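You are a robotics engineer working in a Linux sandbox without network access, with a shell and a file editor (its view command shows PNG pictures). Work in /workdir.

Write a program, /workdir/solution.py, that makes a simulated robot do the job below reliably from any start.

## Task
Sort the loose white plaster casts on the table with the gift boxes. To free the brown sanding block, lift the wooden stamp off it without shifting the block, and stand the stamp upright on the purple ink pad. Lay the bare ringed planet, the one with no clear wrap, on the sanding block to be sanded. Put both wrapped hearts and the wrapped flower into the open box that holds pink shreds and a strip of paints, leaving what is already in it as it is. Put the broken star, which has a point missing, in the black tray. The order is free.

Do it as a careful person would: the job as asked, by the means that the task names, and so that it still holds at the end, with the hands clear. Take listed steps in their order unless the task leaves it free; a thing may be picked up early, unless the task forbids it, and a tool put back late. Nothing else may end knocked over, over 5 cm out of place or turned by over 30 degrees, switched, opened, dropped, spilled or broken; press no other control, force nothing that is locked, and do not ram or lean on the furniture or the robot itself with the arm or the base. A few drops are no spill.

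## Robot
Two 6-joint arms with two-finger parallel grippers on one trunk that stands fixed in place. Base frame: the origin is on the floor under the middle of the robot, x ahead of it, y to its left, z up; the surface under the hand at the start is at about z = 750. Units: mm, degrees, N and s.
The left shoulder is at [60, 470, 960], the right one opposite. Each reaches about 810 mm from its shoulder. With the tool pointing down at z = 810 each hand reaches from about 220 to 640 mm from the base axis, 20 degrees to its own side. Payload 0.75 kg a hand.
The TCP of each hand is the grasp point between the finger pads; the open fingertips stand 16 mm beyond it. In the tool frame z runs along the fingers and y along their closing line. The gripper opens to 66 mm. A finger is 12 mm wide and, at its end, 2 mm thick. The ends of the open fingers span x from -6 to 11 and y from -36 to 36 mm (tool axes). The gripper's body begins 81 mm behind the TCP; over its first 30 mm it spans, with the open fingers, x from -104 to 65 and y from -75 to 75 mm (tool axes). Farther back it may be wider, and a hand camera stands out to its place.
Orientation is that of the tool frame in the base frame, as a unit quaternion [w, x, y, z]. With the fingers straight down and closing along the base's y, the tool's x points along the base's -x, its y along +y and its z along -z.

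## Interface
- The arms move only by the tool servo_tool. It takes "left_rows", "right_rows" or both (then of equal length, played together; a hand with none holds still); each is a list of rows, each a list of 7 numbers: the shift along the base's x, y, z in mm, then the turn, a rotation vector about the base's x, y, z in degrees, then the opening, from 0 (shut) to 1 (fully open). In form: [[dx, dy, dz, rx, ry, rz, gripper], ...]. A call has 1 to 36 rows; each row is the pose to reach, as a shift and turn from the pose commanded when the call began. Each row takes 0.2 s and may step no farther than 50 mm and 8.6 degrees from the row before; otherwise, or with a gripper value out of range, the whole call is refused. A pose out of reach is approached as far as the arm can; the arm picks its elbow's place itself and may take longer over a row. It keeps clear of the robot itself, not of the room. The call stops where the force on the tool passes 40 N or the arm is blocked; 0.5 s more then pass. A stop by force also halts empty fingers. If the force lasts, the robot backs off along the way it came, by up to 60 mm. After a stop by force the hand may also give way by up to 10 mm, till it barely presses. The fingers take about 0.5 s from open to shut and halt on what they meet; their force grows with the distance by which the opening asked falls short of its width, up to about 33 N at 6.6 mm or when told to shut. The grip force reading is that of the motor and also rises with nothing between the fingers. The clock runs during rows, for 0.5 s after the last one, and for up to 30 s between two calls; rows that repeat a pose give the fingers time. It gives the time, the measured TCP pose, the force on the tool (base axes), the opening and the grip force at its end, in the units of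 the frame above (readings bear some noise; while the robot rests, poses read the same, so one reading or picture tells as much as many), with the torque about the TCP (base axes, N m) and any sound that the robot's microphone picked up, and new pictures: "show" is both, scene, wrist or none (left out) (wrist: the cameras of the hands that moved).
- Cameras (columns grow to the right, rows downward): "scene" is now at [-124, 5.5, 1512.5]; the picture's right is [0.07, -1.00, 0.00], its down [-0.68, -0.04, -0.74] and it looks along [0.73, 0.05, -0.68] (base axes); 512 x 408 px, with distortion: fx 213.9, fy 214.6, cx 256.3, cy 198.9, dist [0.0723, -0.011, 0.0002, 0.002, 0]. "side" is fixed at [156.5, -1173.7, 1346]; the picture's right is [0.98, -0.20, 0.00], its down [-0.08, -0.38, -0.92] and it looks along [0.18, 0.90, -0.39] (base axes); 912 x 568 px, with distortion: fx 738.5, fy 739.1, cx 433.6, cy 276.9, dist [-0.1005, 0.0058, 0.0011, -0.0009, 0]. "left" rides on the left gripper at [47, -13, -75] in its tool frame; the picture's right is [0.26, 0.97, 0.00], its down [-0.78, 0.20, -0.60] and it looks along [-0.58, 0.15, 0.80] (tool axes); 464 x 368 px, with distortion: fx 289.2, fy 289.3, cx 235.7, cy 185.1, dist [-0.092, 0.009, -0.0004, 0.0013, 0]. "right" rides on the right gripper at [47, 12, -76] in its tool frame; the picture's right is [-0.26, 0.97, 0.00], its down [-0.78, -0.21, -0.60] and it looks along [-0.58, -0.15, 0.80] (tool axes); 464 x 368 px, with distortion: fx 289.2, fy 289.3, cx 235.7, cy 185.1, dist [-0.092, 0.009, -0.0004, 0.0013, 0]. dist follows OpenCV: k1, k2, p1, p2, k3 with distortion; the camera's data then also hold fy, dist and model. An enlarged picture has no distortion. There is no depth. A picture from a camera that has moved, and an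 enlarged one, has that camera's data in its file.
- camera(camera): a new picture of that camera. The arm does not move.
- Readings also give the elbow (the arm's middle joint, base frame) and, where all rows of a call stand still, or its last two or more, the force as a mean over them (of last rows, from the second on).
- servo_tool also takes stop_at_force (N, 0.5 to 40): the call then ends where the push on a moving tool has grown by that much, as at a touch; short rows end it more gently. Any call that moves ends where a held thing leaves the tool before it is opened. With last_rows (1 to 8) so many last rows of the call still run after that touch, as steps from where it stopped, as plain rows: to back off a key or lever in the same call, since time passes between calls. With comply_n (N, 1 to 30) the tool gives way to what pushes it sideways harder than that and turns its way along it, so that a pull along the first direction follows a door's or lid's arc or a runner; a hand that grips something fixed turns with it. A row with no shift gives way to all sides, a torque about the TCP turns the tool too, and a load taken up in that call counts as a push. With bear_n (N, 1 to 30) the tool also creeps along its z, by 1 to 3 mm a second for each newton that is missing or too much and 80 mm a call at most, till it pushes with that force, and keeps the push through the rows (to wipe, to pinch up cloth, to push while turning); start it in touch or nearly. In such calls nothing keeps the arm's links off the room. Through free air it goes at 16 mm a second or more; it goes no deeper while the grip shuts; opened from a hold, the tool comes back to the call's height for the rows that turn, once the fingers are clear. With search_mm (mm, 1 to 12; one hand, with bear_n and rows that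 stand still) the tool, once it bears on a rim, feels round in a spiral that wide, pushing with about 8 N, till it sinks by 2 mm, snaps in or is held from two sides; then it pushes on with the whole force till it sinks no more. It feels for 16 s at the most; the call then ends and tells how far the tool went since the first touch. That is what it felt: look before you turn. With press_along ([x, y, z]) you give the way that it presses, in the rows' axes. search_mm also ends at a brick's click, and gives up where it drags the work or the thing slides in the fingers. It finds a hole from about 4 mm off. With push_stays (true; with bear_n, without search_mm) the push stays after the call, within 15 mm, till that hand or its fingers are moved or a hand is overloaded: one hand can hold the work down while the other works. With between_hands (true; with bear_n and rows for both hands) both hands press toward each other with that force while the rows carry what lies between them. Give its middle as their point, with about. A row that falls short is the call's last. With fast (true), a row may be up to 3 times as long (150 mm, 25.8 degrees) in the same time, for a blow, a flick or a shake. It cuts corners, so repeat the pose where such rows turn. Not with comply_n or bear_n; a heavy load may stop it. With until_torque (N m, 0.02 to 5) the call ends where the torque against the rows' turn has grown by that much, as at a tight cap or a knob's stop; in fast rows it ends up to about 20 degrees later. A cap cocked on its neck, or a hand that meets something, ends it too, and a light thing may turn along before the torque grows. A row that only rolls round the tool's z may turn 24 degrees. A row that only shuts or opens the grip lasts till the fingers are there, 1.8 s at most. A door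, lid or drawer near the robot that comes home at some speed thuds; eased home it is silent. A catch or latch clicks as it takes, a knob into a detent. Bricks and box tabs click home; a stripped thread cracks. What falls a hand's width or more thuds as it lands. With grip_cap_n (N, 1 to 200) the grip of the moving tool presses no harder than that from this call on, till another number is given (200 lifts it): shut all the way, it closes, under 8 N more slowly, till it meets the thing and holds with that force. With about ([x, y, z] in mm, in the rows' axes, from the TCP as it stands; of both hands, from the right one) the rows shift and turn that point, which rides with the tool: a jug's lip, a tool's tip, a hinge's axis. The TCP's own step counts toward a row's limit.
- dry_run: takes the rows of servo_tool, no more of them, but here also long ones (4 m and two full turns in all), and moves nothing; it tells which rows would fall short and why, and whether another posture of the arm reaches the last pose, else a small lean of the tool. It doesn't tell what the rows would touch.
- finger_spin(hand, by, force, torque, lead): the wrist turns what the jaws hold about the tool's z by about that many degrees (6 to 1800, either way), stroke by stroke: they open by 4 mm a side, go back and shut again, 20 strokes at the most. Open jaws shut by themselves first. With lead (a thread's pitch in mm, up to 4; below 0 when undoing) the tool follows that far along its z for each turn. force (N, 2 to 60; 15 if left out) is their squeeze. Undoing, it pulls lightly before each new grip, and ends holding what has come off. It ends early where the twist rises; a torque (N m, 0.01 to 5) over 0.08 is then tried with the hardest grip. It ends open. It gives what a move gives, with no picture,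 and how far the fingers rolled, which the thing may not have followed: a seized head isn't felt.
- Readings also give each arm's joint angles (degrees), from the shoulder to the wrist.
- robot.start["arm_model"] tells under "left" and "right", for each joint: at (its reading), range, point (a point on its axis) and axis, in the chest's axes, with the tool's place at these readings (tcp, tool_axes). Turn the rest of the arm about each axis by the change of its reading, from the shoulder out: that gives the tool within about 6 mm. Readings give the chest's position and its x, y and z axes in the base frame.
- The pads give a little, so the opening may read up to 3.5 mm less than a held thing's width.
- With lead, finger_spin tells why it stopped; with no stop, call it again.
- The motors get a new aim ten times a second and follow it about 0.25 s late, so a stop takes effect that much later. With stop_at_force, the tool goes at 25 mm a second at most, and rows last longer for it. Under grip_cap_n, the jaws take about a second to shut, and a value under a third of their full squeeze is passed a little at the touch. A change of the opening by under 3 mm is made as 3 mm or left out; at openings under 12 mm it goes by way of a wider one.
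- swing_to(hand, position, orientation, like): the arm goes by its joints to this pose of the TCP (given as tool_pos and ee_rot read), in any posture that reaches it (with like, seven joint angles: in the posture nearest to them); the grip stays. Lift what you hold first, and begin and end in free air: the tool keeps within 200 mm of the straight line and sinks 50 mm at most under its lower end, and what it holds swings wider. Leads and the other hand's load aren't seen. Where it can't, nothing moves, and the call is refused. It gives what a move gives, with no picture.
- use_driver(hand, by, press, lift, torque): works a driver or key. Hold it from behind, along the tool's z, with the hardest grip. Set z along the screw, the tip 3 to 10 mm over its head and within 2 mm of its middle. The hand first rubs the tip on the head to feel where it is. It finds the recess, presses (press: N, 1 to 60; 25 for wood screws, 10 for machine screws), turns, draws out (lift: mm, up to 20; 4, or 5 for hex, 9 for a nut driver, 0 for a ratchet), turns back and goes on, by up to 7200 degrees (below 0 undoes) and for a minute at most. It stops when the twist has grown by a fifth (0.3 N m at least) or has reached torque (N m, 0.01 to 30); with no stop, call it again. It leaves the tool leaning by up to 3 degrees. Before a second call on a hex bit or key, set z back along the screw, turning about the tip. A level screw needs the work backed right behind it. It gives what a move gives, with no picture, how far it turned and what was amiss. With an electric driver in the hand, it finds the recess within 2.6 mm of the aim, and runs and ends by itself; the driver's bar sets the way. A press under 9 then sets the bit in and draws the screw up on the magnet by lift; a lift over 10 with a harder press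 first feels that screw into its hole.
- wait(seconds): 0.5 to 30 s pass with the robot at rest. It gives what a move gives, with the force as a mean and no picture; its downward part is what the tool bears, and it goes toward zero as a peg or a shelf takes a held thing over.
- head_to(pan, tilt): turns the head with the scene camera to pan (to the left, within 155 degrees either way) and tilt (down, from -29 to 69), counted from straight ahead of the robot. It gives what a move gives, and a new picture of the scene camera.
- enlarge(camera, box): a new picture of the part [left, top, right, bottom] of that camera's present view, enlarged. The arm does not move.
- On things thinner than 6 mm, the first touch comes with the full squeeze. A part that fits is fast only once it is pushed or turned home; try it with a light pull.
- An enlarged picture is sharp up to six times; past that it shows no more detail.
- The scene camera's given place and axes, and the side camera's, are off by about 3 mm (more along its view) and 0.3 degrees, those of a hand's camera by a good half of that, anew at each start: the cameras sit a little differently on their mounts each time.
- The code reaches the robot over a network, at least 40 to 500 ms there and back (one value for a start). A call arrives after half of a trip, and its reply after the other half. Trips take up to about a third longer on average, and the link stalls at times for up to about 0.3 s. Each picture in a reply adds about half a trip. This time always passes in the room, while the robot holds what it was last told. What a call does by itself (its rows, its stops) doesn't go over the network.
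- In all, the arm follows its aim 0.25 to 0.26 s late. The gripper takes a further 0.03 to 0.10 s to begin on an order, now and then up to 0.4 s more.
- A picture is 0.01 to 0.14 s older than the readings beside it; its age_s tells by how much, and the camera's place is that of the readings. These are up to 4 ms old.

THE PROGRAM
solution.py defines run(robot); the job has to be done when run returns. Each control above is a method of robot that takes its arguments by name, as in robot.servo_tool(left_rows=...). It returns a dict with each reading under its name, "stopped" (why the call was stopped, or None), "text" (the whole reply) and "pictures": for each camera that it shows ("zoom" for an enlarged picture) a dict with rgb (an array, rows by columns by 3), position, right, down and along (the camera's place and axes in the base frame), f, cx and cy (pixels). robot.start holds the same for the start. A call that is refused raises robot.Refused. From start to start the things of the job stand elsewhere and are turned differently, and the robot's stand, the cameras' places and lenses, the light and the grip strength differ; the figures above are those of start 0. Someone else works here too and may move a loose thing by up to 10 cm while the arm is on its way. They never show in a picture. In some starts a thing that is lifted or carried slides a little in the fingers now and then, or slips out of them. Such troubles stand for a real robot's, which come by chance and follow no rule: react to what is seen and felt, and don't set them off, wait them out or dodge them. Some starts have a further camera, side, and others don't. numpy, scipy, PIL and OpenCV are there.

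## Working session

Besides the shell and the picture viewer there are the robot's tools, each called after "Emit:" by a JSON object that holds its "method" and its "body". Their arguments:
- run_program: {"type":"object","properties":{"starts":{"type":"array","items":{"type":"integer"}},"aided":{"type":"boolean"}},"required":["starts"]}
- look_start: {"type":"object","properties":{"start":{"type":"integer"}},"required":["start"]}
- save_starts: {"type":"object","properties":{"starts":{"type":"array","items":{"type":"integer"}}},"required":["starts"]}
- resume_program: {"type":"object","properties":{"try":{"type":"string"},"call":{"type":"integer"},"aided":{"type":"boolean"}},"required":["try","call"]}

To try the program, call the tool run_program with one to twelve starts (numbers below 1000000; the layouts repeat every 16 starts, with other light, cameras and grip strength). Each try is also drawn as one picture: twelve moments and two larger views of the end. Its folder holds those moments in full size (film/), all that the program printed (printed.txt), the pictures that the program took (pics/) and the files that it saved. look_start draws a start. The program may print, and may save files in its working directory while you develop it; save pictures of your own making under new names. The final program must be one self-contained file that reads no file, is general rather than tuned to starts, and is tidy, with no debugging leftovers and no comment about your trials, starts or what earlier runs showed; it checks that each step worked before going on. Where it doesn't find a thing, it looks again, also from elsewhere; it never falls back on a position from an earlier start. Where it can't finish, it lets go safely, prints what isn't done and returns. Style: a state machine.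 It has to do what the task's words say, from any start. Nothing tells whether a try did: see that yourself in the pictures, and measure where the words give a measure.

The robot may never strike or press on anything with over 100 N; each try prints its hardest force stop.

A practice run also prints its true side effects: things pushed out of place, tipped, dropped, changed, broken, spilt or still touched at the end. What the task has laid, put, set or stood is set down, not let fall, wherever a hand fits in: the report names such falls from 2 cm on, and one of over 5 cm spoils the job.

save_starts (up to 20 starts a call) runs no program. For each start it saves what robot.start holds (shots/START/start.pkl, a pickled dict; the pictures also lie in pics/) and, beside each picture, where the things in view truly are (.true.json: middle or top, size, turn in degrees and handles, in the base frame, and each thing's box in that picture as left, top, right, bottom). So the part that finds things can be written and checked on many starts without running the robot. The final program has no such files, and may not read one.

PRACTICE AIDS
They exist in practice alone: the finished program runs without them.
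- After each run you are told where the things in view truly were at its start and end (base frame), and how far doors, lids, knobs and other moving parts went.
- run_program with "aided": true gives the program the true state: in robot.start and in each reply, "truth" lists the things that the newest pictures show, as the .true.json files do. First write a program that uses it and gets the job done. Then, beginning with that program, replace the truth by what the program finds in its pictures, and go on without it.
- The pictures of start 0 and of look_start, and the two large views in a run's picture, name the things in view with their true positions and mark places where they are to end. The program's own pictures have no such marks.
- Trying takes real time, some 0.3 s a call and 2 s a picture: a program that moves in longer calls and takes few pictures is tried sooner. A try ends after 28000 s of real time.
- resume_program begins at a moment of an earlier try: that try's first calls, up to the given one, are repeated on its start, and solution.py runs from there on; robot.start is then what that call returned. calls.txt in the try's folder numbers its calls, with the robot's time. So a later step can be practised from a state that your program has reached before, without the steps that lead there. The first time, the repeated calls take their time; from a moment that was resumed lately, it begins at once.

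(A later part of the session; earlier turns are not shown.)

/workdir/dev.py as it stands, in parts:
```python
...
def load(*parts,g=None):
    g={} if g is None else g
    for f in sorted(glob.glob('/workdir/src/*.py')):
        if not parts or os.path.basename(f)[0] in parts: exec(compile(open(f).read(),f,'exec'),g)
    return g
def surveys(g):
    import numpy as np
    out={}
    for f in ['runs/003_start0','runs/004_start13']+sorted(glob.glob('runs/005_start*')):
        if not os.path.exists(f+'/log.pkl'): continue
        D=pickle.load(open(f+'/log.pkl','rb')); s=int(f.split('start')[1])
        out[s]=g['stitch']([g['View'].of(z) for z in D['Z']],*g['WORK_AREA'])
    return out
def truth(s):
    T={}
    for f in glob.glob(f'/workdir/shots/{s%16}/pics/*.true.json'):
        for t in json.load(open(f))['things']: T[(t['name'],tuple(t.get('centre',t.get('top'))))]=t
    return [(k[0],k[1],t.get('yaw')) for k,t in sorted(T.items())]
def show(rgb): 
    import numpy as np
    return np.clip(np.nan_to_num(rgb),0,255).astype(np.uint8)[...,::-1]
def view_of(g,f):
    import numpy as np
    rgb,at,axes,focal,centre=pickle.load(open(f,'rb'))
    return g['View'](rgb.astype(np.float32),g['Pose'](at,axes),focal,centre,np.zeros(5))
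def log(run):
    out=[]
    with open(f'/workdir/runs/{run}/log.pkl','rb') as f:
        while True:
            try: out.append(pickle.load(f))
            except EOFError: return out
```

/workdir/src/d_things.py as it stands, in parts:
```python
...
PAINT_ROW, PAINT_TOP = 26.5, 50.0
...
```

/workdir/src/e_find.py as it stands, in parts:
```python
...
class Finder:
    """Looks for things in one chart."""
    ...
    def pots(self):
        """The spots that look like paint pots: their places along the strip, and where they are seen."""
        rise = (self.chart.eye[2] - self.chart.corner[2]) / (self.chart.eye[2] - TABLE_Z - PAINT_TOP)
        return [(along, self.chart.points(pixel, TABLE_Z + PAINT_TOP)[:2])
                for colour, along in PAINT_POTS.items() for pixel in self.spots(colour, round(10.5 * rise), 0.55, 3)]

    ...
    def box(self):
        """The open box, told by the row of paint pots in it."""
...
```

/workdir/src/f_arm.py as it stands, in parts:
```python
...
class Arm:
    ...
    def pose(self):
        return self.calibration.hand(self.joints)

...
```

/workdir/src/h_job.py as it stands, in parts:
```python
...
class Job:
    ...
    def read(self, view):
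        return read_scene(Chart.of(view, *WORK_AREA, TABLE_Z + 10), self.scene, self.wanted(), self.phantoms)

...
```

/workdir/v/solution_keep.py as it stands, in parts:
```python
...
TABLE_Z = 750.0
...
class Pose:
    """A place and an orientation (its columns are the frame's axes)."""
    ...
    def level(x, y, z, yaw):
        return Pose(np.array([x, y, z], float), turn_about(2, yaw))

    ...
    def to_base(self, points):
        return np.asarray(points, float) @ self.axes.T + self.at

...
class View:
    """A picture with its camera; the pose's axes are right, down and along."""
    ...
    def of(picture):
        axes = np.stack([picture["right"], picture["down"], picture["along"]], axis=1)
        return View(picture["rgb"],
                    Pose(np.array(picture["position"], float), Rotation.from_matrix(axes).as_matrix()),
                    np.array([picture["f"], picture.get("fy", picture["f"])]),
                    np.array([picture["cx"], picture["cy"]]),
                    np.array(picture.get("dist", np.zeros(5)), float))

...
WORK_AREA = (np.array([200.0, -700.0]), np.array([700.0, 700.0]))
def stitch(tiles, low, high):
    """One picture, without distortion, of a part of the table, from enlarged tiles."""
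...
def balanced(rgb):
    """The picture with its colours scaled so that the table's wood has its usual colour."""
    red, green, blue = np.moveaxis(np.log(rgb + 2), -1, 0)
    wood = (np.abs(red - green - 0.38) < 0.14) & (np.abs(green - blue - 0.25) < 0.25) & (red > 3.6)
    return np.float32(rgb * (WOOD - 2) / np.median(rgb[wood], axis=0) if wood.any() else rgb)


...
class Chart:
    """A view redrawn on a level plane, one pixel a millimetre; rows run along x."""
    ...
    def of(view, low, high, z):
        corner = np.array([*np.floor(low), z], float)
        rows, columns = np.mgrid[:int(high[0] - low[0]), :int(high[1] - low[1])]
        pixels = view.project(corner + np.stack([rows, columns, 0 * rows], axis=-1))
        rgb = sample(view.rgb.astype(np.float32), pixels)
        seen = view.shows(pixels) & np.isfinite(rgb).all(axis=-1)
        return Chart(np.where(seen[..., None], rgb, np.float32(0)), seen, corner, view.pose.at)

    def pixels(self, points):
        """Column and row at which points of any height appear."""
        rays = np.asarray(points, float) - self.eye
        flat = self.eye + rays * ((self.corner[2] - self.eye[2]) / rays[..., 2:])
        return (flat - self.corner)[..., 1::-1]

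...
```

```bash
cd /workdir; cat src/g_plan.py
```

```text
# --------------------------------------------------------------------------
# Planning grasps and ways that keep the hand clear
# --------------------------------------------------------------------------

BASE = Pose.level(0, 0, 0, 0)
TABLE = Solid.upright(BASE, 700, 0, 520, 900, 0, 0, TABLE_Z)
ROBOT = [Solid.upright(BASE, 0, 0, 180, 700, 0, 0, 835)] + [
    Solid.upright(BASE, *shoulder[:2], 70, 70, 70, 0, 1020) for shoulder in SHOULDERS.values()]
HAND_BLOCKS = [((-17, -77, -98), (32, 77, -70)), ((45, -25, -88), (68, 25, -62)), ((-105, -23, -143), (-60, 23, -103)),
               ((-60, -25, -140), (25, 25, -120)), ((-30, -25, -215), (30, 25, -140))]
LEANS = range(-40, 41, 4)
BOX_SLOTS = (-63.0, 63.0, 0.0)
BOX_FILL = 40.0
SPONGE_DENT = 4.0
RELEASE = 6.0
PUSH = 32.0
ROOMY = 9.0
AWKWARD = 45.0


def hover(share=1.0):
    """The hand's pose, relative to a grasp, at this share of the way from which its camera sees the thing."""
    return Pose(np.array([8.0, 0.0, -70.0]) * share, np.eye(3))


def hand_points(gap):
    """Points on the fingers and the edges of the hand's parts, in the tool frame, each with a slack."""
    points = list(finger_points(gap).reshape(-1, 3))
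    for low, high in HAND_BLOCKS:
        grid = np.array(list(itertools.product(*(np.linspace(a, b, (b - a) // 14 + 2) for a, b in zip(low, high)))))
        points += list(grid[((grid == low) | (grid == high)).sum(axis=1) >= 2])
    return np.c_[points, np.clip(0.04 * (17 - np.array(points)[:, 2]), 0, 4)]


def body_points(kind):
    """Points round a thing, in its own frame."""
    rims = [solid.outlines() for solid in Thing(kind, BASE).solids()]
    return np.concatenate([outline for rim in rims for outline in (rim[0], rim[len(rim) // 2])])


def clearances(poses, points, solids):
    """For each hand pose, how far the points stay from the solids, less their slack."""
    at, axes = np.array([pose.at for pose in poses]), np.array([pose.axes for pose in poses])
    placed = points[:, :3] @ np.swapaxes(axes, 1, 2) + at[:, None]
    slack, least = points[:, 3], np.full(len(poses), 60.0)
    for solid in solids:
        near = solid.distance(at - 100 * axes[..., 2]) < 190
        if near.any():
            least[near] = np.minimum(least[near], (solid.distance(placed[near]) - slack).min(axis=1))
    return least


def sunk(solids, z):
    """The solids, with those that reach no higher than a floor at z moved out of the fingertips' way."""
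    return [replace(solid, pose=solid.pose.shifted(-14 * UP)) if solid.pose.at[2] + solid.half[2] < z + 2 else solid
            for solid in solids]


def joint_path(side, corners, mm):
    """Joint readings along straight lines in joint space, in steps that move the hand little."""
    path = []
    for start, end in zip(corners, corners[1:]):
        _, _, at, axes = chain(side, np.linspace(start, end, 21))
        length = np.linalg.norm(np.diff(at, axis=0), axis=1).max() * 20
        turn = np.linalg.norm(to_vector(axes[1:] @ np.swapaxes(axes[:-1], 1, 2)), axis=1).max() * 20
        path += list(np.linspace(start, end, int(max(length / mm, turn / 5.5, np.abs(end - start).max() / JOINT_STEP)) + 2)[1:])


def route_or_none(arm, goal, scene, margin=18.0):
    """A joint path through free air to a pose: straight, or by ways that rise and draw back at the ends."""
    solids, points = scene.solids() + ROBOT + [TABLE], hand_points(arm.opening)
    end, best = arm.joints_for([goal])[0], (-np.inf, None)
    needed = min(margin, clearances([arm.pose, goal], points, solids).min() - 1.5)
    lifts = [np.array([-back, 0, up]) for up, back in ((0, 0), (50, 0), (50, 40), (110, 0), (110, 45), (180, 20), (180, 70))]
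    for first, last in sorted(itertools.product(lifts, lifts), key=lambda pair: np.abs(pair).sum()):
        between = arm.joints_for([arm.pose.shifted(first), goal.shifted(last)])
        corners = [arm.joints, *between[[first.any(), last.any()]], end]
        if np.isfinite(corners).all():
            room = clearances([arm.calibration.hand(q) for q in joint_path(arm.side, corners, 15)], points, solids).min()
            best = max(best, (room, corners), key=lambda option: option[0])
            if room >= needed:
                break
    return joint_path(arm.side, best[1], 34) if best[0] >= min(needed, 4) else None


def route(arm, goal, scene):
    path = route_or_none(arm, goal, scene)
    if path is None:
        raise Trouble(f"no free way for the {arm.side} arm")
    return path


@dataclass(frozen=True)
class Goal:
    """A pose in which a thing may be set down, and how much it is disliked."""
    pose: Pose
    cost: float = 0.0
    slot: float = None


@dataclass(frozen=True)
class Move:
    """One arm takes one thing and sets it down elsewhere."""
    arm: Arm
    thing: Thing
    grip: Grip
    hold: Pose          # of the hand, in the thing's frame
    cost: float
    room: float
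    goal: Goal = None
    target: Thing = None
    way: list = None    # poses of the thing between lifting and lowering; None for a push

    @property
    def grasp(self):
        return self.thing.pose @ self.hold


def discomfort(joints):
    """A cost for postures near a straight wrist or a stretched elbow; infinite beyond reach."""
    cost = 0.012 * np.maximum(35 - joints[:, 4], 0) ** 2 + 0.15 * np.maximum(40 - joints[:, 2], 0)
    return np.nan_to_num(cost, nan=np.inf)


def tightness(room):
    return np.maximum(ROOMY - room, 0) + np.maximum(4 - room, 0) * 2


def best_apart(costs, gap):
    """The indices of a row of costs, best first, without those within the gap of a better one."""
    kept = []
    for index in np.argsort(costs):
        if all(abs(index - other) > gap for other in kept):
            kept.append(index)
    return kept


def grasps(arms, thing, grips, scene):
    """The ways to take the thing, best first."""
    solids, moves = sunk(scene.solids(without=thing) + ROBOT, thing.pose.at[2]), []
    options = list(itertools.product((0, 180), LEANS))
    for grip in grips:
        holds = [grip.hand(*option).shifted(-SPONGE_DENT * scene.is_soft(thing.pose.at) * UP) for option in options]
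        stages = [[thing.pose @ hold @ hover(share) for hold in holds] for share in (0, 0.3, 0.6, 1)]
        rooms = np.min([clearances(poses, hand_points(grip.opening), solids) for poses in stages], axis=0)
        for arm in arms:
            start, above = arm.joints_for(stages[0]), arm.joints_for(stages[-1])
            costs = (np.maximum(discomfort(start), discomfort(above)) + tightness(rooms) + grip.cost
                     + [0.004 * lean ** 2 for _, lean in options] + 0.004 * abs(thing.pose.at[1] - SHOULDERS[arm.side][1]))
            smooth = np.abs(start - above).max(axis=1) < 70
            costs = np.where(smooth & (rooms > -1), costs, np.inf)
            moves += [Move(arm, thing, grip, holds[index], costs[index], rooms[index])
                      for index in best_apart(costs, 2) if np.isfinite(costs[index])]
    return sorted(moves, key=lambda move: move.cost)


def loaded_points(move, opening, slack=0.0):
    body = move.hold.to_local(body_points(move.thing.kind))
    return np.r_[hand_points(opening), np.c_[body, np.full(len(body), slack)]]


def carry_ways(start, goal):
    """Level ways for a thing, lowest and straightest first: (cost, its poses from lifted to above the goal)."""
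    ways = []
    for rise, back, turns_first in itertools.product((16, 24, 34, 48, 70, 100), (0, 12, 24, 40), (False, True)):
        level = max(start.at[2], goal.at[2]) + rise
        way = [end.shifted([-x, 0, level - end.at[2]]) for end, x in ((start, 0), (start, back), (goal, back), (goal, 0))]
        if turns_first:
            way[1] = Pose(way[1].at, goal.axes)
        ways.append((0.12 * rise + 0.16 * back + 0.3 * turns_first, way))
    return sorted(ways, key=lambda option: option[0])


def carry_way(move, start, goal, scene):
    """The best way on which the hand and the held thing stay clear: (cost, poses of the thing)."""
    solids, points = scene.solids(without=move.thing) + ROBOT + [TABLE], loaded_points(move, move.grip.width)
    at_ends = clearances([start @ move.hold, goal @ move.hold], points, sunk(solids, max(start.at[2], goal.at[2]))).min()
    best = (np.inf, None)
    for cost, way in carry_ways(start, goal):
        if cost > best[0]:
            break
        hands = [pose @ move.hold for a, b in zip(way, way[1:]) for pose in [a, *a.line_to(b, 12, 6)]]
        joints = move.arm.joints_for([pose @ move.hold for pose in start.line_to(way[0])] + hands
                                     + [pose @ move.hold for pose in way[-1].line_to(goal)])
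        if np.abs(np.diff(joints, axis=0)).max() < 35:
            room = clearances(hands, points, solids).min()
            if room > min(at_ends - 2, 1):
                best = min(best, (cost + tightness(room) + discomfort(joints).max(), way), key=lambda option: option[0])
    return best


def with_goal(move, goals, scene):
    """The move with the best of the goals that it can reach, or None."""
    start = move.thing.pose
    solids = sunk(scene.solids(without=move.thing) + ROBOT, min(goal.pose.at[2] for goal in goals))
    joints = move.arm.joints_for([goal.pose @ move.hold for goal in goals])
    swings = np.abs(joints - move.arm.joints_for([move.grasp])).max(axis=1)
    costs = discomfort(joints) + 0.01 * swings + [goal.cost + 0.015 * abs(wrap(goal.pose.yaw - start.yaw)) for goal in goals]
    goals, costs = [goal for goal, swing in zip(goals, swings) if swing < 170], costs[swings < 170]
    if not goals:
        return None
    points, hands = loaded_points(move, move.grip.width + RELEASE, slack=-6.0), [goal.pose @ move.hold for goal in goals]
    rooms = np.min([clearances([hand.shifted(UP * rise) for hand in hands], points, solids) for rise in (0, 12)], axis=0)
    costs += tightness(rooms)
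    for index in [index for index in np.argsort(costs) if rooms[index] > -2][:3]:
        cost, way = carry_way(move, start, goals[index].pose, scene)
        if way:
            return replace(move, cost=move.cost + costs[index] + cost, goal=goals[index], way=way)
    return None


def goals_at(target, thing, free_slots):
    """Where the thing may be set down on or in its target."""
    yaws = thing.pose.yaw + np.arange(-150, 151, 10)
    if target.kind is BOX:
        slots = [slot for slot in free_slots if slot] or free_slots or BOX_SLOTS
        side = target.pose.to_local(thing.pose.at)[1]
        return [Goal(Pose.level(*target.pose.to_base([x, slot + y, BOX_FILL]), yaw),
                     0.1 * abs(x + 15) + 0.3 * abs(y) + 0.02 * abs(slot - side), slot)
                for slot in slots for x in (-15, -10) for y in (-3, 0, 3) for yaw in yaws]
    z = TABLE_Z + (TRAY_FLOOR if target.kind is TRAY else target.kind.height)
    half, goals = np.abs(target.kind.slices[0][:, :2]).max(axis=0), []
    for yaw in yaws:
        pose = Pose.level(*target.pose.at[:2], z, yaw)
        reach = np.abs(target.pose.to_local(pose.to_base(body_points(thing.kind)))[:, :2]).max(axis=0)
        goals.append(Goal(pose, (0.2 if thing.kind is PLANET else 0.7) * np.maximum(reach + 8 - half, 0).max()))
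    return goals


def plan_move(arms, thing, goals, scene):
    """The best way to bring the thing to one of the goals, or None."""
    moves, best = grasps(arms, thing, thing.kind.grips, scene), None
    for count, move in enumerate(moves[:40]):
        if best and (move.cost > min(moves[0].cost + 10, best.cost) or count > 14):
            break
        whole = with_goal(move, goals, scene)
        if whole and (best is None or whole.cost < best.cost):
            best = whole
    return best


def ease_at(arms, thing, pose, scene):
    """The cost of the best grasp if the thing lay in that pose."""
    moved = replace(thing, pose=pose)
    return min((move.cost for move in grasps(arms, moved, thing.kind.grips, scene.replaced(thing, moved))), default=np.inf)


def plan_push(arms, thing, scene):
    """A short push with the parted fingers that frees a thing from its neighbour, or None."""
    solids = sunk(scene.solids(without=thing) + ROBOT, thing.pose.at[2])
    for move in grasps(arms, thing, thing.kind.forks, scene):
        end = thing.pose.shifted(-PUSH * unit(thing.pose.axes @ [*move.grip.at[:2], 0]))
        hands = [pose @ move.hold for pose in thing.pose.line_to(end, 6)]
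        rooms = clearances(hands, loaded_points(move, move.grip.width), solids)
        if rooms.min() > -1 and rooms[-1] > 4 and np.isfinite(move.arm.joints_for(hands)).all():
            return replace(move, goal=Goal(end))
    return None


def plan_shift(arms, thing, scene):
    """A short carry to a spot on the table from which the thing is easier to take, or None."""
    x, y, _ = scene.one(BOX).pose.at
    solids, goals = scene.solids(without=thing), []
    for by, turn in itertools.product((-90, -45, 0, 45, 90), (-60, -30, 0, 30, 60)):
        pose = Pose.level(x + 15, np.clip(thing.pose.at[1] + by, y - 680, y + 300), TABLE_Z, thing.pose.yaw + turn)
        if min(solid.distance(pose.at + 10 * UP) for solid in solids) > 55:
            goals.append(Goal(pose, 2 * ease_at(arms, thing, pose, scene) + 0.02 * abs(by)))
    goals = [goal for goal in goals if goal.cost < 30]
    return plan_move(arms, thing, goals, scene) if goals else None


def plan_errand(arms, thing, target, scene, free_slots, may_prepare):
    """Moves toward the target, best first: the whole way if that is easy, else one that makes room."""
    direct = plan_move(arms, thing, goals_at(target, thing, free_slots), scene)
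    moves = [replace(direct, target=target)] if direct else []
    if moves and direct.room >= 3 and direct.cost < AWKWARD:
        yield moves.pop()
    if may_prepare:
        prepared = plan_push(arms, thing, scene) or plan_shift(arms, thing, scene)
        moves += [replace(prepared, cost=prepared.cost + 12)] if prepared else []
    yield from sorted(moves, key=lambda move: move.cost)


def release_opening(move, scene):
    """The widest opening for which there is room at the goal."""
    solids = sunk(scene.solids(without=move.thing), move.goal.pose.at[2])
    return max(np.linspace(move.grip.width + RELEASE, move.grip.opening, 4),
               key=lambda gap: (min(clearances([move.goal.pose @ move.hold], hand_points(gap), solids)[0], 5), gap))
```

```bash
cd /workdir; cat src/h_job.py src/z_debug.py
```

```text
# --------------------------------------------------------------------------
# The job
# --------------------------------------------------------------------------

ERRANDS = ((STAMP, PAD), (STAR, TRAY), (PLANET, BLOCK), (FLOWER, BOX), (HEART, BOX))
WANTED = {HEART: 2, FLOWER: 1, STAR: 1, PLANET: 1, STAMP: 1, BLOCK: 1, PAD: 1, TRAY: 1}
PARKED = {side: Pose(np.array([290.0, y, 1080.0]), hand_axes(0)) for side, y in (("left", 520.0), ("right", -520.0))}
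# Where each hand looks to learn its errors: x and y from the box, z, yaw and lean.
LOOKOUTS = {"left": ((4, 240, 940, 0, -5), (-21, 240, 900, -50, 10), (-12, 240, 890, 70, 5), (-20, 90, 950, 100, 0),
                     (-20, 50, 960, -90, 10)),
            "right": ((4, -520, 940, 0, -5), (-21, -520, 900, 50, 10), (-12, -520, 890, -70, 5), (-15, -220, 950, -80, 0),
                      (-15, -160, 930, -90, -15))}
MOST_TROUBLES = 14
MOST_SEARCHES = 3
SEEN = 0.4


def is_placed(thing, target):
    return target.kind is not BOX and thing.pose.at[2] > TABLE_Z and target.covers(thing.pose.at, 16)


def is_near(thing, other, mm, degrees):
    return (thing.kind is other.kind and np.linalg.norm(thing.pose.at - other.pose.at) < mm
            and abs(wrap(thing.pose.yaw - other.pose.yaw, thing.kind.period)) < degrees)


class Job:
    """A state machine: each state is a method that returns the next one."""

    def __init__(self, robot):
        self.robot = robot
        self.arms = [Arm(robot, side) for side in SHOULDERS]
        self.scene = self.table = self.move = None
        self.held_gap = None    # the fingers' gap round the thing in the hand
        self.doubted = []       # things that a hand's camera failed to confirm
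        self.phantoms = []      # doubted things in whose place the fingers found nothing
        self.fallen = None      # the slot over which a cast slipped out, and its kind
        self.boxed = {}         # what has been put into each slot of the box
        self.prepared = []      # the kinds that were moved only to make room
        self.troubles = self.searches = 0

    def run(self):
        state = self.begin
        while state:
            debug_state(state)  # DEBUG
            try:
                state = state()
            except (Trouble, self.robot.Refused, ValueError, cv2.error) as trouble:
                debug_trouble(trouble)  # DEBUG
                print(f"Trouble in '{state.__name__}': {trouble}")
                self.troubles += 1
                state = self.recover if self.troubles < MOST_TROUBLES + 4 else self.finish

    # ---- What is known ----

    def wanted(self):
        """How many things of each kind there should be outside the box."""
        return {kind: count - list(self.boxed.values()).count(kind) for kind, count in WANTED.items()}

    def missing(self):
        return [kind for kind, count in self.wanted().items() if len(self.scene.all(kind)) < count]

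    def read(self, view):
        return read_scene(Chart.of(view, *WORK_AREA, TABLE_Z + 10), self.scene, self.wanted(), self.phantoms)

    def errands(self):
        """The things that aren't where they belong, each with its target; the highest first."""
        targets = ((kind, self.scene.one(target)) for kind, target in ERRANDS)
        return sorted(((thing, target) for kind, target in targets if target for thing in self.scene.all(kind)
                       if not is_placed(thing, target)), key=lambda errand: -errand[0].pose.at[2])

    def free_slots(self):
        return [slot for slot in BOX_SLOTS if slot not in self.boxed]

    def is_doubted(self, thing):
        return any(is_near(thing, other, 4, 10) for other in self.doubted)

    def holds(self):
        return self.held_gap is not None and self.move.arm.gap > 0.6 * self.held_gap

    def confirm(self, thing, hidden_by):
        """The thing as the moving hand's camera finds it. If it seems moved, the head must look again first."""
        view, z = self.move.arm.look(self.table), thing.kind.slices[len(thing.kind.slices) // 2][0, 2]
        chart = Chart.of(view, thing.pose.at[:2] - 130, thing.pose.at[:2] + 130, thing.pose.at[2] + z)
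        finder = Finder(chart, least_shown=0.7 if thing.kind.grips else 0.25)
        finder.hide(hidden_by)
        found = finder.refit_box(thing) if thing.kind is BOX else finder.fit(thing, 14, 16)
        debug_look(self, finder, thing, found)  # DEBUG
        if not (found.score >= SEEN and is_near(found, thing, 13, 12) or self.is_doubted(thing)):
            self.doubted.append(thing)
            raise Trouble(f"the {thing.kind.name} isn't where it was")
        return found if found.score >= SEEN else thing

    def park(self, arm):
        if np.linalg.norm(arm.pose.at - PARKED[arm.side].at) > 40:
            arm.run(route(arm, PARKED[arm.side], self.scene))

    # ---- States: getting to know the table ----

    def begin(self):
        for arm in self.arms:
            x, y, _ = 0.15 * SHOULDERS[arm.side] + 0.85 * arm.pose.at
            above = Pose(np.array([x, y, PARKED[arm.side].at[2]]), hand_axes(0))
            corners = arm.joints_for([above, PARKED[arm.side]])
            arm.run(joint_path(arm.side, [arm.joints, *corners[np.isfinite(corners[:, 0])]], 28))
        self.robot.head_to(pan=0, tilt=HEAD_TILT)
        return self.survey

    def survey(self):
        areas = [WORK_AREA]
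        if self.scene:
            middle = self.scene.one(BOX).pose.at[:2]
            areas.insert(0, (middle + [-70, -790], middle + [260, 440]))
        for area in areas:
            view = survey(self.robot, *area)
            scene = self.read(view)
            if scene is None:
                raise Trouble("the open box isn't in sight")
            self.scene, self.table = scene, TableMap(view, scene)
            debug_scene(self, view)  # DEBUG
            if not self.missing():
                break
        if self.fallen and self.fallen[1] in self.missing():
            self.boxed.update([self.fallen])
        self.fallen = None
        return self.choose if self.searches or any(arm.calibration.gains for arm in self.arms) else self.calibrate

    def calibrate(self):
        x, y, _ = self.scene.one(BOX).pose.at
        for arm in self.arms:
            for ahead, across, z, yaw, lean in LOOKOUTS[arm.side]:
                pose = Pose(np.array([max(x + ahead, 280), y + across, z]), hand_axes(yaw, lean))
                path = route_or_none(arm, pose, self.scene)
                if path is not None:
                    arm.run(path)
                    arm.look(self.table)
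                    debug_cal(arm, across)  # DEBUG
            self.park(arm)
        return self.choose

    def search(self):
        """Looks along the table with the hands' cameras for what the head camera doesn't show."""
        self.searches += 1
        x, y, _ = self.scene.one(BOX).pose.at
        for arm, stops in zip(self.arms, ((y + 330, y + 180), (y - 650, y - 500, y - 350, y - 200))):
            for across in stops:
                pose = Pose(np.array([max(x - 20, 280), across, 990.0]), hand_axes(0, -18))
                if self.missing() and np.isfinite(arm.joints_for([pose])).all():
                    arm.run(route(arm, pose, self.scene))
                    seen = self.read(arm.look(self.table))
                    self.scene.things += [thing for thing in seen.things if thing.kind in self.missing() and all(
                        np.linalg.norm(thing.pose.at - other.pose.at) > 25 for other in self.scene.things)]
                    debug_scene(self, None)  # DEBUG
            self.park(arm)
        return self.choose

    def choose(self):
        if self.troubles >= MOST_TROUBLES:
            return self.finish
        stamp = self.scene.one(STAMP)
        for thing, target in self.errands():
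            if target.kind is BLOCK and (stamp is None or target.covers(stamp.pose.at)):
                continue
            may_prepare = thing.kind in CASTS and self.prepared.count(thing.kind) < 3
            for move in plan_errand(self.arms, thing, target, self.scene, self.free_slots(), may_prepare):
                if route_or_none(move.arm, move.grasp @ hover(), self.scene) is not None:
                    self.move = move
                    debug_move(self)  # DEBUG
                    return self.approach
        return self.search if self.missing() and self.searches < MOST_SEARCHES else self.finish

    # ---- States: moving one thing ----

    def approach(self):
        arm = self.move.arm
        arm.set_fingers(self.move.grip.opening)
        arm.run(route(arm, self.move.grasp @ hover(), self.scene))
        return self.aim

    def aim(self):
        thing = self.move.thing
        found = self.confirm(thing, self.scene.screens(thing.pose.at[2]))
        self.scene, self.move = self.scene.replaced(thing, found), replace(self.move, thing=found)
        return self.descend

    def descend(self):
        """A cast is held only near its foot, so the fingertips go down to what it lies on."""
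        move, arm = self.move, self.move.arm
        feels = move.thing.kind in CASTS and not self.scene.is_soft(move.thing.pose.at)
        arm.run(arm.line(move.grasp @ hover(0.4)))
        arm.run(arm.line(move.grasp.shifted(3.5 * feels * UP), mm=5), free=False)
        touched = feels and arm.feel_down(move.grasp.at[2] - 9)
        debug_at(arm, move.grasp, "down")  # DEBUG
        short = (arm.pose.at - move.grasp.at)[2]
        if short > 7:
            raise Trouble(f"the fingers didn't get down round the {move.thing.kind.name}")
        if touched:
            arm.calibration.low += short
        if move.target is None:
            self.prepared.append(move.thing.kind)
        return self.grip if move.way else self.push

    def push(self):
        move, arm = self.move, self.move.arm
        arm.set_fingers(move.grip.width)
        arm.run(arm.line(move.goal.pose.shifted(3 * UP) @ move.hold, mm=4), free=False)
        debug_at(arm, move.goal.pose @ move.hold, "pushed")  # DEBUG
        return self.release

    def grip(self):
        move, arm = self.move, self.move.arm
        arm.set_fingers(0)
        debug_at(arm, move.grasp, "shut")  # DEBUG
        if arm.gap < 3 and self.is_doubted(move.thing):
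            self.phantoms.append(move.thing)
        if not 0.75 * move.grip.width < arm.gap < move.grip.width + 6:
            raise Trouble(f"the fingers missed the {move.thing.kind.name}")
        self.held_gap = arm.gap
        return self.carry

    def carry(self):
        move, arm = self.move, self.move.arm
        now = arm.pose @ move.hold.inverse()
        lifted = now.shifted(UP * (move.way[0].at[2] - now.at[2]))
        arm.run(arm.line(*[pose @ move.hold for pose in [lifted, *move.way[1:]]], mm=12), free=False)
        debug_at(arm, move.way[-1] @ move.hold, "carried")  # DEBUG
        if not self.holds():
            raise Trouble(f"the {move.thing.kind.name} has slipped")
        return self.check_target if move.target else self.set_down

    def check_target(self):
        move = self.move
        found = self.confirm(move.target, [replace(move.thing, pose=move.arm.pose @ move.hold.inverse())])
        self.move = replace(move, goal=replace(move.goal, pose=move.goal.pose.shifted(found.pose.at - move.target.pose.at)))
        return self.set_down

    def set_down(self):
        move, arm = self.move, self.move.arm
        end = move.goal.pose @ move.hold
        arm.run(arm.line(end.shifted(UP * (arm.pose.at - end.at)[2]), end.shifted(7 * UP), mm=4), free=False)
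        arm.feel_down(end.at[2] - 6)
        debug_at(arm, end, "set", "wrist")  # DEBUG
        if move.target and (arm.pose.at - end.at)[2] > 11:
            raise Trouble(f"the {move.thing.kind.name} doesn't get down to its place")
        return self.release

    def release(self):
        move, arm = self.move, self.move.arm
        arm.set_fingers(release_opening(move, self.scene))
        self.held_gap = None
        if move.goal.slot is not None:
            self.boxed[move.goal.slot] = move.thing.kind
        self.scene = self.scene.replaced(move.thing, replace(move.thing, pose=move.goal.pose))
        return self.withdraw

    def withdraw(self):
        arm, self.move = self.move.arm, None
        if arm.pose.at[2] < TABLE_Z + 150:
            raised = arm.pose.shifted(14 * UP)
            arm.run(arm.line(raised, raised @ Pose(np.array([0.0, 0.0, -36.0]), np.eye(3))))
        return self.clear

    def clear(self):
        for arm in self.arms:
            self.park(arm)
        return self.survey

    # ---- States: when something has gone wrong, and the end ----

    def recover(self):
        """Ends the move under way without letting anything fall."""
        move = self.move
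        if self.scene is None:
            return self.begin
        if move is None:
            return self.clear
        now = move.arm.pose @ move.hold.inverse()
        if self.holds():
            if move.target is None:
                return self.let_go
            way = carry_way(move, now, move.thing.pose, self.scene)[1] or move.way[::-1]
            self.move = replace(move, target=None, goal=Goal(move.thing.pose), way=way)
            return self.carry
        box = self.scene.one(BOX)
        if self.held_gap and move.goal.slot is not None and box.covers(now.at, -40):
            self.fallen = min(self.free_slots(), key=lambda slot: abs(slot - box.pose.to_local(now.at)[1])), move.thing.kind
        elif move.arm.opening < move.grip.opening:
            move.arm.set_fingers(move.grip.opening)
        self.held_gap = None
        return self.withdraw

    def let_go(self):
        """Lowers the held thing where it is, until it rests."""
        move, arm = self.move, self.move.arm
        now = arm.pose @ move.hold.inverse()
        self.move = replace(move, goal=Goal(now.shifted(UP * (self.scene.floor(now.at) - now.at[2]))))
        with contextlib.suppress(Trouble):
            arm.run(arm.line(self.move.goal.pose.shifted(3 * UP) @ move.hold, mm=3), free=False)
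        return self.release

    def finish(self):
        if self.scene is None:
            print("Not done: the open box wasn't found, so nothing was moved.")
            return None
        for kind in self.missing():
            print(f"Not done: a {kind.name} wasn't found.")
        for thing, target in self.errands():
            print(f"Not done: the {thing.kind.name} isn't at the {target.kind.name}.")
        print("finish: boxed", {slot: kind.name for slot, kind in self.boxed.items()}, "troubles", self.troubles)  # DEBUG
        return None


def run(robot):
    robot = Logged(robot)  # DEBUG
    Job(robot).run()
np.set_printoptions(precision=1, suppress=True, linewidth=200)
COUNT = itertools.count()
CALLS = [0, 0.0]


def note(*words):
    with open("debug.txt", "a") as file:
        print(*words, file=file)


def debug_state(state):
    if state.__name__ in ("choose", "recover", "search", "carry", "finish"):
        note("[%s call %d t %.0f]" % (state.__name__, *CALLS))


def debug_trouble(trouble):
    import traceback
    note("TROUBLE", trouble, "call", CALLS[0], "" if isinstance(trouble, Trouble) else traceback.format_exc())


def debug_draw(chart, things, name, scale=1):
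    image = np.ascontiguousarray(np.clip(chart.rgb, 0, 255).astype(np.uint8)[..., ::-1])
    image = cv2.resize(image, None, fx=scale, fy=scale, interpolation=cv2.INTER_CUBIC)
    for thing in things:
        mask = silhouette(chart, thing.outlines(), image.shape[:2], -0.5 + 0.5 / scale, scale)
        cv2.drawContours(image, cv2.findContours(mask, cv2.RETR_EXTERNAL, cv2.CHAIN_APPROX_NONE)[0], -1, (0, 255, 0), 1)
    cv2.imwrite(f"d{next(COUNT):02d}_{name}.jpg", image[::-1, ::-1])


def debug_scene(job, view):
    import pickle
    note("scene:", "; ".join("%s %.0f %.0f %.0f y%.0f s%.2f" % (t.kind.name.split()[-1], *t.pose.at, t.pose.yaw, t.score) for t in job.scene.things))
    if view is not None:
        pickle.dump((view.rgb.astype(np.float16), view.pose.at, view.pose.axes, view.focal, view.centre), open(f"survey{next(COUNT):02d}.pkl", "wb"))
        debug_draw(Chart.of(view, *WORK_AREA, TABLE_Z + 10), job.scene.things, "scene")


def debug_cal(arm, across):
    note("  cal", arm.side, across, len(arm.calibration.gains), getattr(arm.calibration, "last", None), arm.calibration.state[:9])


FELT = []


def debug_feel(arm, lowest, end=None):
    FELT.append("%.1f/%.0f" % (arm.pose.at[2] - lowest, arm.force[2]))
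    if end:
        note("  feel", *FELT, end)
        FELT.clear()


def debug_move(job):
    m = job.move
    g = m.grasp; z = g.axes[:, 2]; yaw = np.degrees(np.arctan2(-g.axes[0, 1], g.axes[1, 1])); q = m.arm.joints_for([g])[0]
    lean = np.degrees(np.arcsin(z @ [np.cos(np.radians(yaw)), np.sin(np.radians(yaw)), 0]))
    w = 'PUSH' if not m.way else 'up%d bk%d' % (m.way[0].at[2] - max(m.goal.pose.at[2], m.thing.pose.at[2]), m.way[0].at[0] - m.way[1].at[0])
    note('MOVE %s%s: %s y%d l%d q5=%d room%.0f turn%d %s slot %s cost%.0f to %s' % ("" if m.target else "PRE ", m.thing.kind.name, m.arm.side, round(yaw), round(lean), q[4], m.room, round(wrap(m.goal.pose.yaw - m.thing.pose.yaw)), w, m.goal.slot, m.cost, m.goal.pose.at))


def debug_look(job, finder, thing, found):
    arm = job.move.arm
    note("  look", thing.kind.name, "shift", (found.pose.at - thing.pose.at)[:2], "turn %.0f score %.2f" % (wrap(found.pose.yaw - thing.pose.yaw), found.score), "pics", len(arm.calibration.gains), "call", CALLS[0])
    debug_draw(finder.chart, [found], "look", 2)


def debug_at(arm, pose, what, show=None):
    note("  %s miss" % what, pose.step_to(arm.pose), "gap %.1f f %.0f" % (arm.gap, arm.force[2]))
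    if show:
        arm.robot.camera(camera=arm.side)


class Logged:
    def __init__(self, robot):
        self.robot, self.start, self.Refused = robot, robot.start, robot.Refused

    def __getattr__(self, name):
        def call(**options):
            import pickle
            reply = getattr(self.robot, name)(**options)
            CALLS[:] = CALLS[0] + 1, reply.get("time_s", CALLS[1])
            if reply.get("stopped") or "short" in reply["text"] or "sound" in reply["text"] or "heard" in reply["text"]:
                note("  !! call", CALLS[0], " | ".join(line for line in reply["text"].split("\n") if not line.startswith(("left_", "right_", "chest", "head")))[:300], reply.get("stopped"))
            with open("log.pkl", "ab") as file:
                pickle.dump((CALLS[0], name, options, {k: v for k, v in reply.items() if k != "pictures"}), file)
            return reply
        return call
```

```bash
cd /workdir; ls runs/016_start9 runs/016_start9/pics | head -60; cat runs/016_start9/printed.txt | head; cat dev.py dbg.py tr.py t15.py
```

```text
runs/016_start9:
calls.txt
debug.txt
film
film.png
log.pkl
pics
printed.txt
solution.py

runs/016_start9/pics:
000_left.json
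000_left.png
000_right.json
000_right.png
000_scene.json
000_scene.png
000_side.json
000_side.png
004_scene.json
004_scene.png
005_scene.json
005_scene.png
006_zoom.json
006_zoom.png
007_zoom.json
007_zoom.png
008_zoom.json
008_zoom.png
009_zoom.json
009_zoom.png
010_zoom.json
010_zoom.png
011_zoom.json
011_zoom.png
012_zoom.json
012_zoom.png
013_zoom.json
013_zoom.png
014_zoom.json
014_zoom.png
015_zoom.json
015_zoom.png
019_scene.json
019_scene.png
020_scene.json
020_scene.png
021_zoom.json
021_zoom.png
022_zoom.json
022_zoom.png
023_zoom.json
023_zoom.png
024_zoom.json
024_zoom.png
025_zoom.json
025_zoom.png
026_zoom.json
026_zoom.png
027_zoom.json
Trouble in 'survey': the open box isn't in sight
Trouble in 'survey': the open box isn't in sight
Trouble in 'survey': the open box isn't in sight
Trouble in 'survey': the open box isn't in sight
Trouble in 'survey': the open box isn't in sight
Trouble in 'survey': the open box isn't in sight
Trouble in 'survey': the open box isn't in sight
Trouble in 'survey': the open box isn't in sight
Trouble in 'survey': the open box isn't in sight
Trouble in 'survey': the open box isn't in sight
import glob,pickle,sys,os,json,time
def load(*parts,g=None):
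    g={} if g is None else g
    for f in sorted(glob.glob('/workdir/src/*.py')):
        if not parts or os.path.basename(f)[0] in parts: exec(compile(open(f).read(),f,'exec'),g)
    return g
def surveys(g):
    import numpy as np
    out={}
    for f in ['runs/003_start0','runs/004_start13']+sorted(glob.glob('runs/005_start*')):
        if not os.path.exists(f+'/log.pkl'): continue
        D=pickle.load(open(f+'/log.pkl','rb')); s=int(f.split('start')[1])
        out[s]=g['stitch']([g['View'].of(z) for z in D['Z']],*g['WORK_AREA'])
    return out
def truth(s):
    T={}
    for f in glob.glob(f'/workdir/shots/{s%16}/pics/*.true.json'):
        for t in json.load(open(f))['things']: T[(t['name'],tuple(t.get('centre',t.get('top'))))]=t
    return [(k[0],k[1],t.get('yaw')) for k,t in sorted(T.items())]
def show(rgb): 
    import numpy as np
    return np.clip(np.nan_to_num(rgb),0,255).astype(np.uint8)[...,::-1]
def view_of(g,f):
    import numpy as np
    rgb,at,axes,focal,centre=pickle.load(open(f,'rb'))
    return g['View'](rgb.astype(np.float32),g['Pose'](at,axes),focal,centre,np.zeros(5))
def log(run):
    out=[]
    with open(f'/workdir/runs/{run}/log.pkl','rb') as f:
        while True:
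            try: out.append(pickle.load(f))
            except EOFError: return out
import sys,re
# compact debug view: scene lines show only what changed
for run in sys.argv[1:]:
    print('==',run); last={}
    for l in open(f'/workdir/runs/{run}/debug.txt'):
        l=l.rstrip()
        if l.startswith('scene:'):
            cur={}
            for t in l[7:].split('; '):
                w=t.split(); n=w[0]
                if n=='heart': n+='S' if float(w[3])>770 else 'T'
                if n in cur: n+='2'
                cur[n]=(t,[float(v) for v in w[1:4]],float(w[5][1:]))
            ch=[cur[n][0] for n in cur if n not in last or max(abs(a-b) for a,b in zip(cur[n][1],last[n][1]))>2.5]
            gone=[n for n in last if n not in cur]
            print('scene:','; '.join(ch),'GONE '+','.join(gone) if gone else ''); last=cur
        elif l.startswith('[carry'): continue
        else:
            l=re.sub(r"(left|right) joints allow[^|]*\| ",'',l); l=re.sub(r' +',' ',l)
            print(l[:210])
from dev import *
import numpy as np
np.set_printoptions(precision=1,suppress=True,linewidth=200)
run=sys.argv[1]; lo,hi=(int(sys.argv[2]),int(sys.argv[3])) if len(sys.argv)>2 else (0,9999)
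last={}
for c,n,o,r in log(run):
    T=r.get('truth') or []
    if isinstance(T,dict): T=T.get('things',[])
    out=[]
    for t in T:
        p=t.get('centre',t.get('top'))
        if p is None: continue
        key=t['name']; 
        if 'heart' in key or 'gift' in key or 'pot' in key:
            k=min([k for k in last if k[0]==key],key=lambda k:np.linalg.norm(np.subtract(last[k][0],p)),default=None)
            if k is None or np.linalg.norm(np.subtract(last[k][0],p))>12: k=(key,len(last))
        else: k=(key,0)
        v=(p,t.get('yaw',t.get('angle')))
        if k not in last and 'heart' in key or k in last and (np.linalg.norm(np.subtract(last[k][0],p))>1.1 or v[1] is not None and abs(v[1]-last[k][1])>1.1) and 'pot' not in key: out.append('%s %s %s'%(key[-14:],p,v[1]))
        last[k]=v
    if out and lo<=c<=hi: print(c,n,'; '.join(out))
from t5 import *
load('h','z',g=globals())
def scene_from(run,k=-1):
    v=view_of(globals(),sorted(glob.glob(f'runs/{run}/survey*.pkl'))[k]); v=replace(v,rgb=balanced(v.rgb)); return read_scene(Chart.of(v,*WORK_AREA,TABLE_Z+10),None,WANTED,[])
if __name__=='__main__':
    arms=[mkarm('left'),mkarm('right')]
    sc=scene_from('009_start0'); th=sc.one(PLANET)
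    print(th.pose.at,th.pose.yaw,sc.one(BLOCK).pose.at)
    for f in PLANET.forks: print([ (round(m.room),round(m.cost)) for m in grasps(arms,th,[f],sc)[:4]])
    print(desc(plan_push(arms,th,sc)))
    sc=scene_from('009_start1'); th=sc.one(HEART); print(th.pose.at,th.pose.yaw)
    G=grasps(arms,th,HEART.grips,sc); print([(m.arm.side,round(m.room),round(m.cost)) for m in G[:20]])
    for m in G[:12]: print(desc(with_goal(m,goals_at(sc.one(BOX),th,[0.0]),sc)))
```

```bash
cd /workdir; cat > t28.py <<'EOF'
from dev import *
load(g=globals())
from PIL import Image
def pic(f):
    d=json.load(open(f+'.json')); d['rgb']=np.array(Image.open(f+'.png').convert('RGB')); return d
print(open('runs/016_start9/pics/006_zoom.json').read())
tiles=[View.of(pic('runs/016_start9/pics/%03d_zoom'%k)) for k in range(6,16)]
v=stitch(tiles,*WORK_AREA)
ch=Chart.of(v,*WORK_AREA,TABLE_Z+10)
cv2.imwrite('v/s9.png',show(ch.rgb)[::-1,::-1])
f=Finder(ch)
print(f.pots())
print(f.box())
pickle.dump((v.rgb.astype(np.float16), v.pose.at, v.pose.axes, v.focal, v.centre), open('runs/016_start9/survey00.pkl','wb'))
EOF
python3 t28.py; python3 -c "
from dev import *
for t in truth(9): print(t)"
```

```text
{"position": [-134.8, 0.2, 1495.7], "right": [0.0016, -1.0, 0.0], "down": [-0.8184, -0.0013, -0.5747], "along": [0.5747, 0.0009, -0.8184], "f": 1143.9, "cx": 1214.3, "cy": 419.3, "age_s": 0.037}
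[(14.5, array([455.1,  88.9])), (72.0, array([454.1, 145.6]))]
None
('black tray', (584.0, -430.0, 754.0), 101.0)
('broken plaster star', (432.0, -514.0, 759.0), 10.0)
('green paint pot lid', (459.0, 66.0, 797.0), None)
('ink pad', (460.0, -176.0, 757.0), 0.0)
('orange paint pot lid', (459.0, 38.0, 797.0), None)
('paper shred', (399.0, 117.0, 781.0), None)
('plaster planet', (465.0, -350.0, 761.0), 0.0)
('plaster rocket', (421.0, 78.0, 781.0), -89.0)
('sample box', (432.0, 79.0, 753.0), -88.0)
('sample box lid', (506.0, 81.0, 855.0), None)
('sample box tuck flap', (526.0, 82.0, 928.0), None)
('sanding block', (465.0, -270.0, 766.0), -90.0)
('stamp', (464.0, -270.0, 820.0), -90.0)
('wrapped plaster flower', (454.0, 357.0, 760.0), -149.0)
('wrapped plaster heart', (458.0, 250.0, 760.0), -179.0)
('wrapped plaster heart', (463.0, -90.0, 793.0), -90.0)
```

View /workdir/v/s9.png

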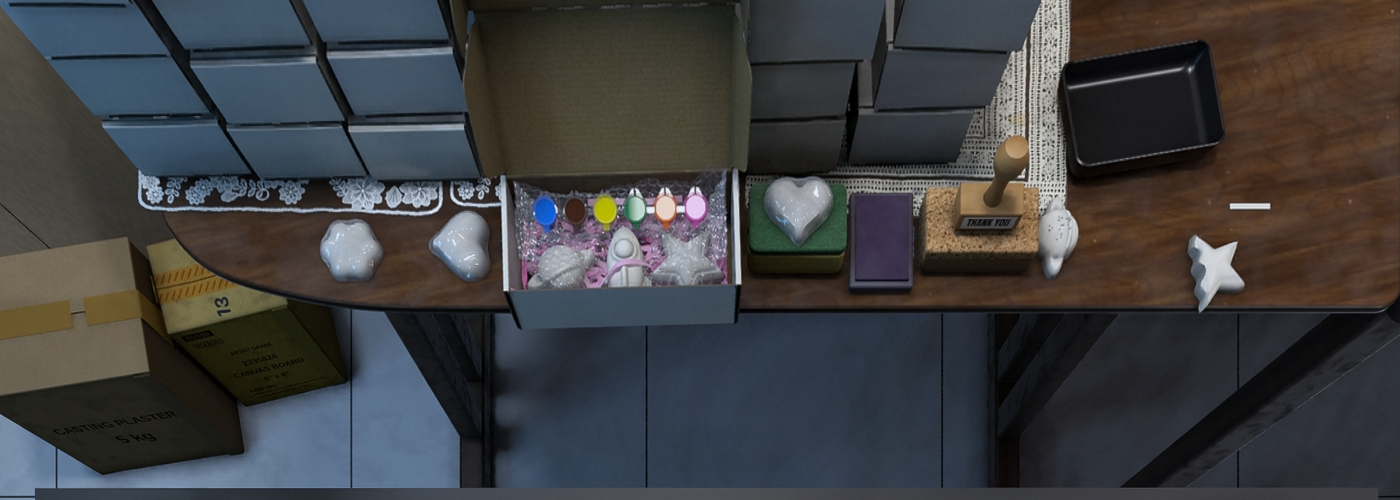

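```bash
cd /workdir; cat t21.py; cat > t29.py <<'EOF'
from dev import *
load(g=globals())
np.set_printoptions(precision=2,suppress=True,linewidth=220)
ims=[]
V=surveys(globals())
items=[('S%d'%s,s,v) for s,v in sorted(V.items())]
for r in sorted(glob.glob('runs/0[01][0-9]_start*')):
    fs=sorted(glob.glob(r+'/survey*.pkl'))
    if fs and int(r[5:8])>=9:
        v=view_of(globals(),fs[0]); items.append((r[5:],int(r.split('start')[1]),replace(v,rgb=balanced(v.rgb))))
for name,s,v in items:
    b=[t for t in truth(s) if t[0]=='sample box'][0]
    c=np.array(b[1][:2])
    ch=Chart.of(v,c+[-10,-110],c+[70,110],TABLE_Z+50)
    f=Finder(Chart.of(v,*WORK_AREA,TABLE_Z+10)); bx=f.box()
    pose=bx.pose if bx else Pose.level(429,74.5,750,1)
    out=[]
    for along in (-71,-42.5,-14,14.5,43,72):
        p=ch.pixels(pose.to_base([PAINT_ROW,along,PAINT_TOP])).astype(int)
        l=np.log(np.median(ch.rgb[p[1]-6:p[1]+7,p[0]-6:p[0]+7].reshape(-1,3),axis=0)+2)
        out.append('%5.2f %5.2f %4.2f'%(l[0]-l[1],l[1]-l[2],l[1]))
    print('%-12s'%name,' | '.join(out))
    im=cv2.resize(show(ch.rgb)[::-1,::-1],None,fx=1.5,fy=1.5,interpolation=cv2.INTER_CUBIC); cv2.putText(im,name,(2,12),0,0.4,(0,255,0)); ims.append(im)
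while len(ims)%4: ims.append(ims[0]*0)
cv2.imwrite('v/pots.png',np.vstack([np.hstack(ims[i:i+4]) for i in range(0,len(ims),4)]))
EOF
python3 t29.py
```

```text
from t15 import *
fs=[sorted(glob.glob(f'runs/{r}/survey*.pkl'))[k] for r in ['009_start0','009_start1','009_start2','009_start3'] for k in (0,-1)]
V=[view_of(globals(),f) for f in fs]+list(surveys(globals()).values())
for v in V:
    v=replace(v,rgb=balanced(v.rgb)); sc=read_scene(Chart.of(v,*WORK_AREA,TABLE_Z+10),None,WANTED,[]); b=sc.one(BOX).pose.at
    t=sc.one(TRAY)
    print(len(sc.things),' '.join('%s%.2f'%(t.kind.name.split()[-1][:3],t.score) for t in sc.things),'| tray',t and (t.pose.at-b)[:2],t and round(t.pose.yaw))
S0            0.97 -0.80 4.34 |  0.78  1.79 4.63 | -1.79  0.47 4.77 |  0.04  4.46 5.25 |  0.59  0.28 3.58 | -1.89 -0.79 4.52
S13           0.93 -0.81 4.32 |  0.73  1.65 4.61 | -1.67  0.44 4.75 |  0.02  4.33 5.22 |  0.54  0.24 3.63 | -1.68 -0.80 4.55
S16           0.93 -0.82 4.29 |  0.75  1.71 4.57 | -1.79  0.43 4.72 |  0.01  4.23 5.20 |  0.52  0.22 3.58 | -1.88 -0.81 4.48
S17           0.91 -0.79 4.34 |  0.73  1.70 4.60 | -1.63  0.46 4.74 |  0.01  4.37 5.23 |  0.54  0.27 3.60 | -1.68 -0.79 4.55
S18           0.92 -0.78 4.32 |  0.73  1.66 4.61 | -1.84  0.47 4.75 |  0.01  4.31 5.23 |  0.54  0.26 3.61 | -1.88 -0.75 4.56
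S19           0.94 -0.81 4.35 |  0.76  1.65 4.63 | -1.59  0.43 4.76 |  0.03  4.33 5.25 |  0.54  0.24 3.65 | -1.60 -0.81 4.57
S20           0.94 -0.83 4.34 |  0.76  1.63 4.62 | -1.69  0.42 4.75 |  0.02  4.50 5.24 |  0.54  0.22 3.63 | -1.74 -0.83 4.54
S22           0.95 -0.87 4.09 |  0.77  1.94 4.38 | -1.99  0.43 4.53 | -0.01  4.05 5.04 |  0.56  0.26 3.32 | -2.12 -0.86 4.34
S23           0.92 -0.81 4.31 |  0.73  1.65 4.59 | -1.66  0.43 4.72 |  0.01  4.27 5.19 |  0.53  0.23 3.61 | -1.62 -0.81 4.51
009_start0    0.94 -0.81 4.35 |  0.75  1.77 4.63 | -1.85  0.46 4.77 |  0.01  4.49 5.27 |  0.57  0.27 3.59 | -1.93 -0.80 4.54
009_start1    0.92 -0.81 4.34 |  0.74  1.74 4.60 | -1.71  0.44 4.75 |  0.01  4.24 5.23 |  0.52  0.24 3.63 | -1.68 -0.81 4.55
009_start2    0.94 -0.84 4.31 |  0.75  1.79 4.60 | -1.77  0.42 4.74 |  0.01  4.23 5.23 |  0.54  0.22 3.60 | -1.80 -0.83 4.54
009_start3    0.93 -0.80 4.17 |  0.75  1.55 4.44 | -1.65  0.44 4.57 |  0.01  3.92 5.07 |  0.53  0.25 3.45 | -1.73 -0.81 4.38
010_start4    0.90 -0.84 4.31 |  0.73  1.67 4.58 | -1.67  0.41 4.72 | -0.01  4.25 5.21 |  0.51  0.22 3.59 | -1.71 -0.84 4.53
010_start5    0.95 -0.85 4.31 |  0.75  1.96 4.61 | -1.78  0.44 4.75 |  0.00  4.30 5.24 |  0.56  0.26 3.57 | -1.78 -0.84 4.56
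010_start6    0.92 -0.83 4.27 |  0.73  1.83 4.55 | -1.78  0.43 4.69 |  0.00  4.44 5.18 |  0.54  0.24 3.55 | -1.85 -0.83 4.52
010_start7    0.92 -0.82 4.35 |  0.74  1.58 4.62 | -1.68  0.41 4.76 |  0.00  4.42 5.25 |  0.52  0.22 3.64 | -1.70 -0.82 4.56
015_start5    0.95 -0.85 4.31 |  0.75  1.96 4.61 | -1.78  0.44 4.75 |  0.00  4.30 5.24 |  0.56  0.26 3.57 | -1.78 -0.84 4.56
015_start7    0.92 -0.83 4.36 |  0.74  1.59 4.63 | -1.69  0.42 4.76 |  0.00  4.43 5.25 |  0.52  0.22 3.64 | -1.72 -0.82 4.56
016_start10   0.91 -0.85 4.30 |  0.73  1.84 4.59 | -1.86  0.43 4.73 | -0.02  4.48 5.23 |  0.52  0.24 3.56 | -1.90 -0.85 4.54
016_start11   0.91 -0.85 4.31 |  0.70  1.79 4.61 | -1.81  0.41 4.75 | -0.01  4.30 5.23 |  0.52  0.23 3.62 | -1.78 -0.83 4.56
016_start8    0.11 -0.23 5.31 |  0.59  0.54 4.75 | -1.67  0.40 4.74 | -0.00  4.21 5.22 |  0.52  0.20 3.61 | -1.67 -0.86 4.56
016_start9    0.13 -0.19 5.32 |  0.08  0.04 5.36 | -0.15  0.04 5.32 | -0.01  4.42 5.24 |  0.51  0.23 3.63 | -1.68 -0.82 4.54
```

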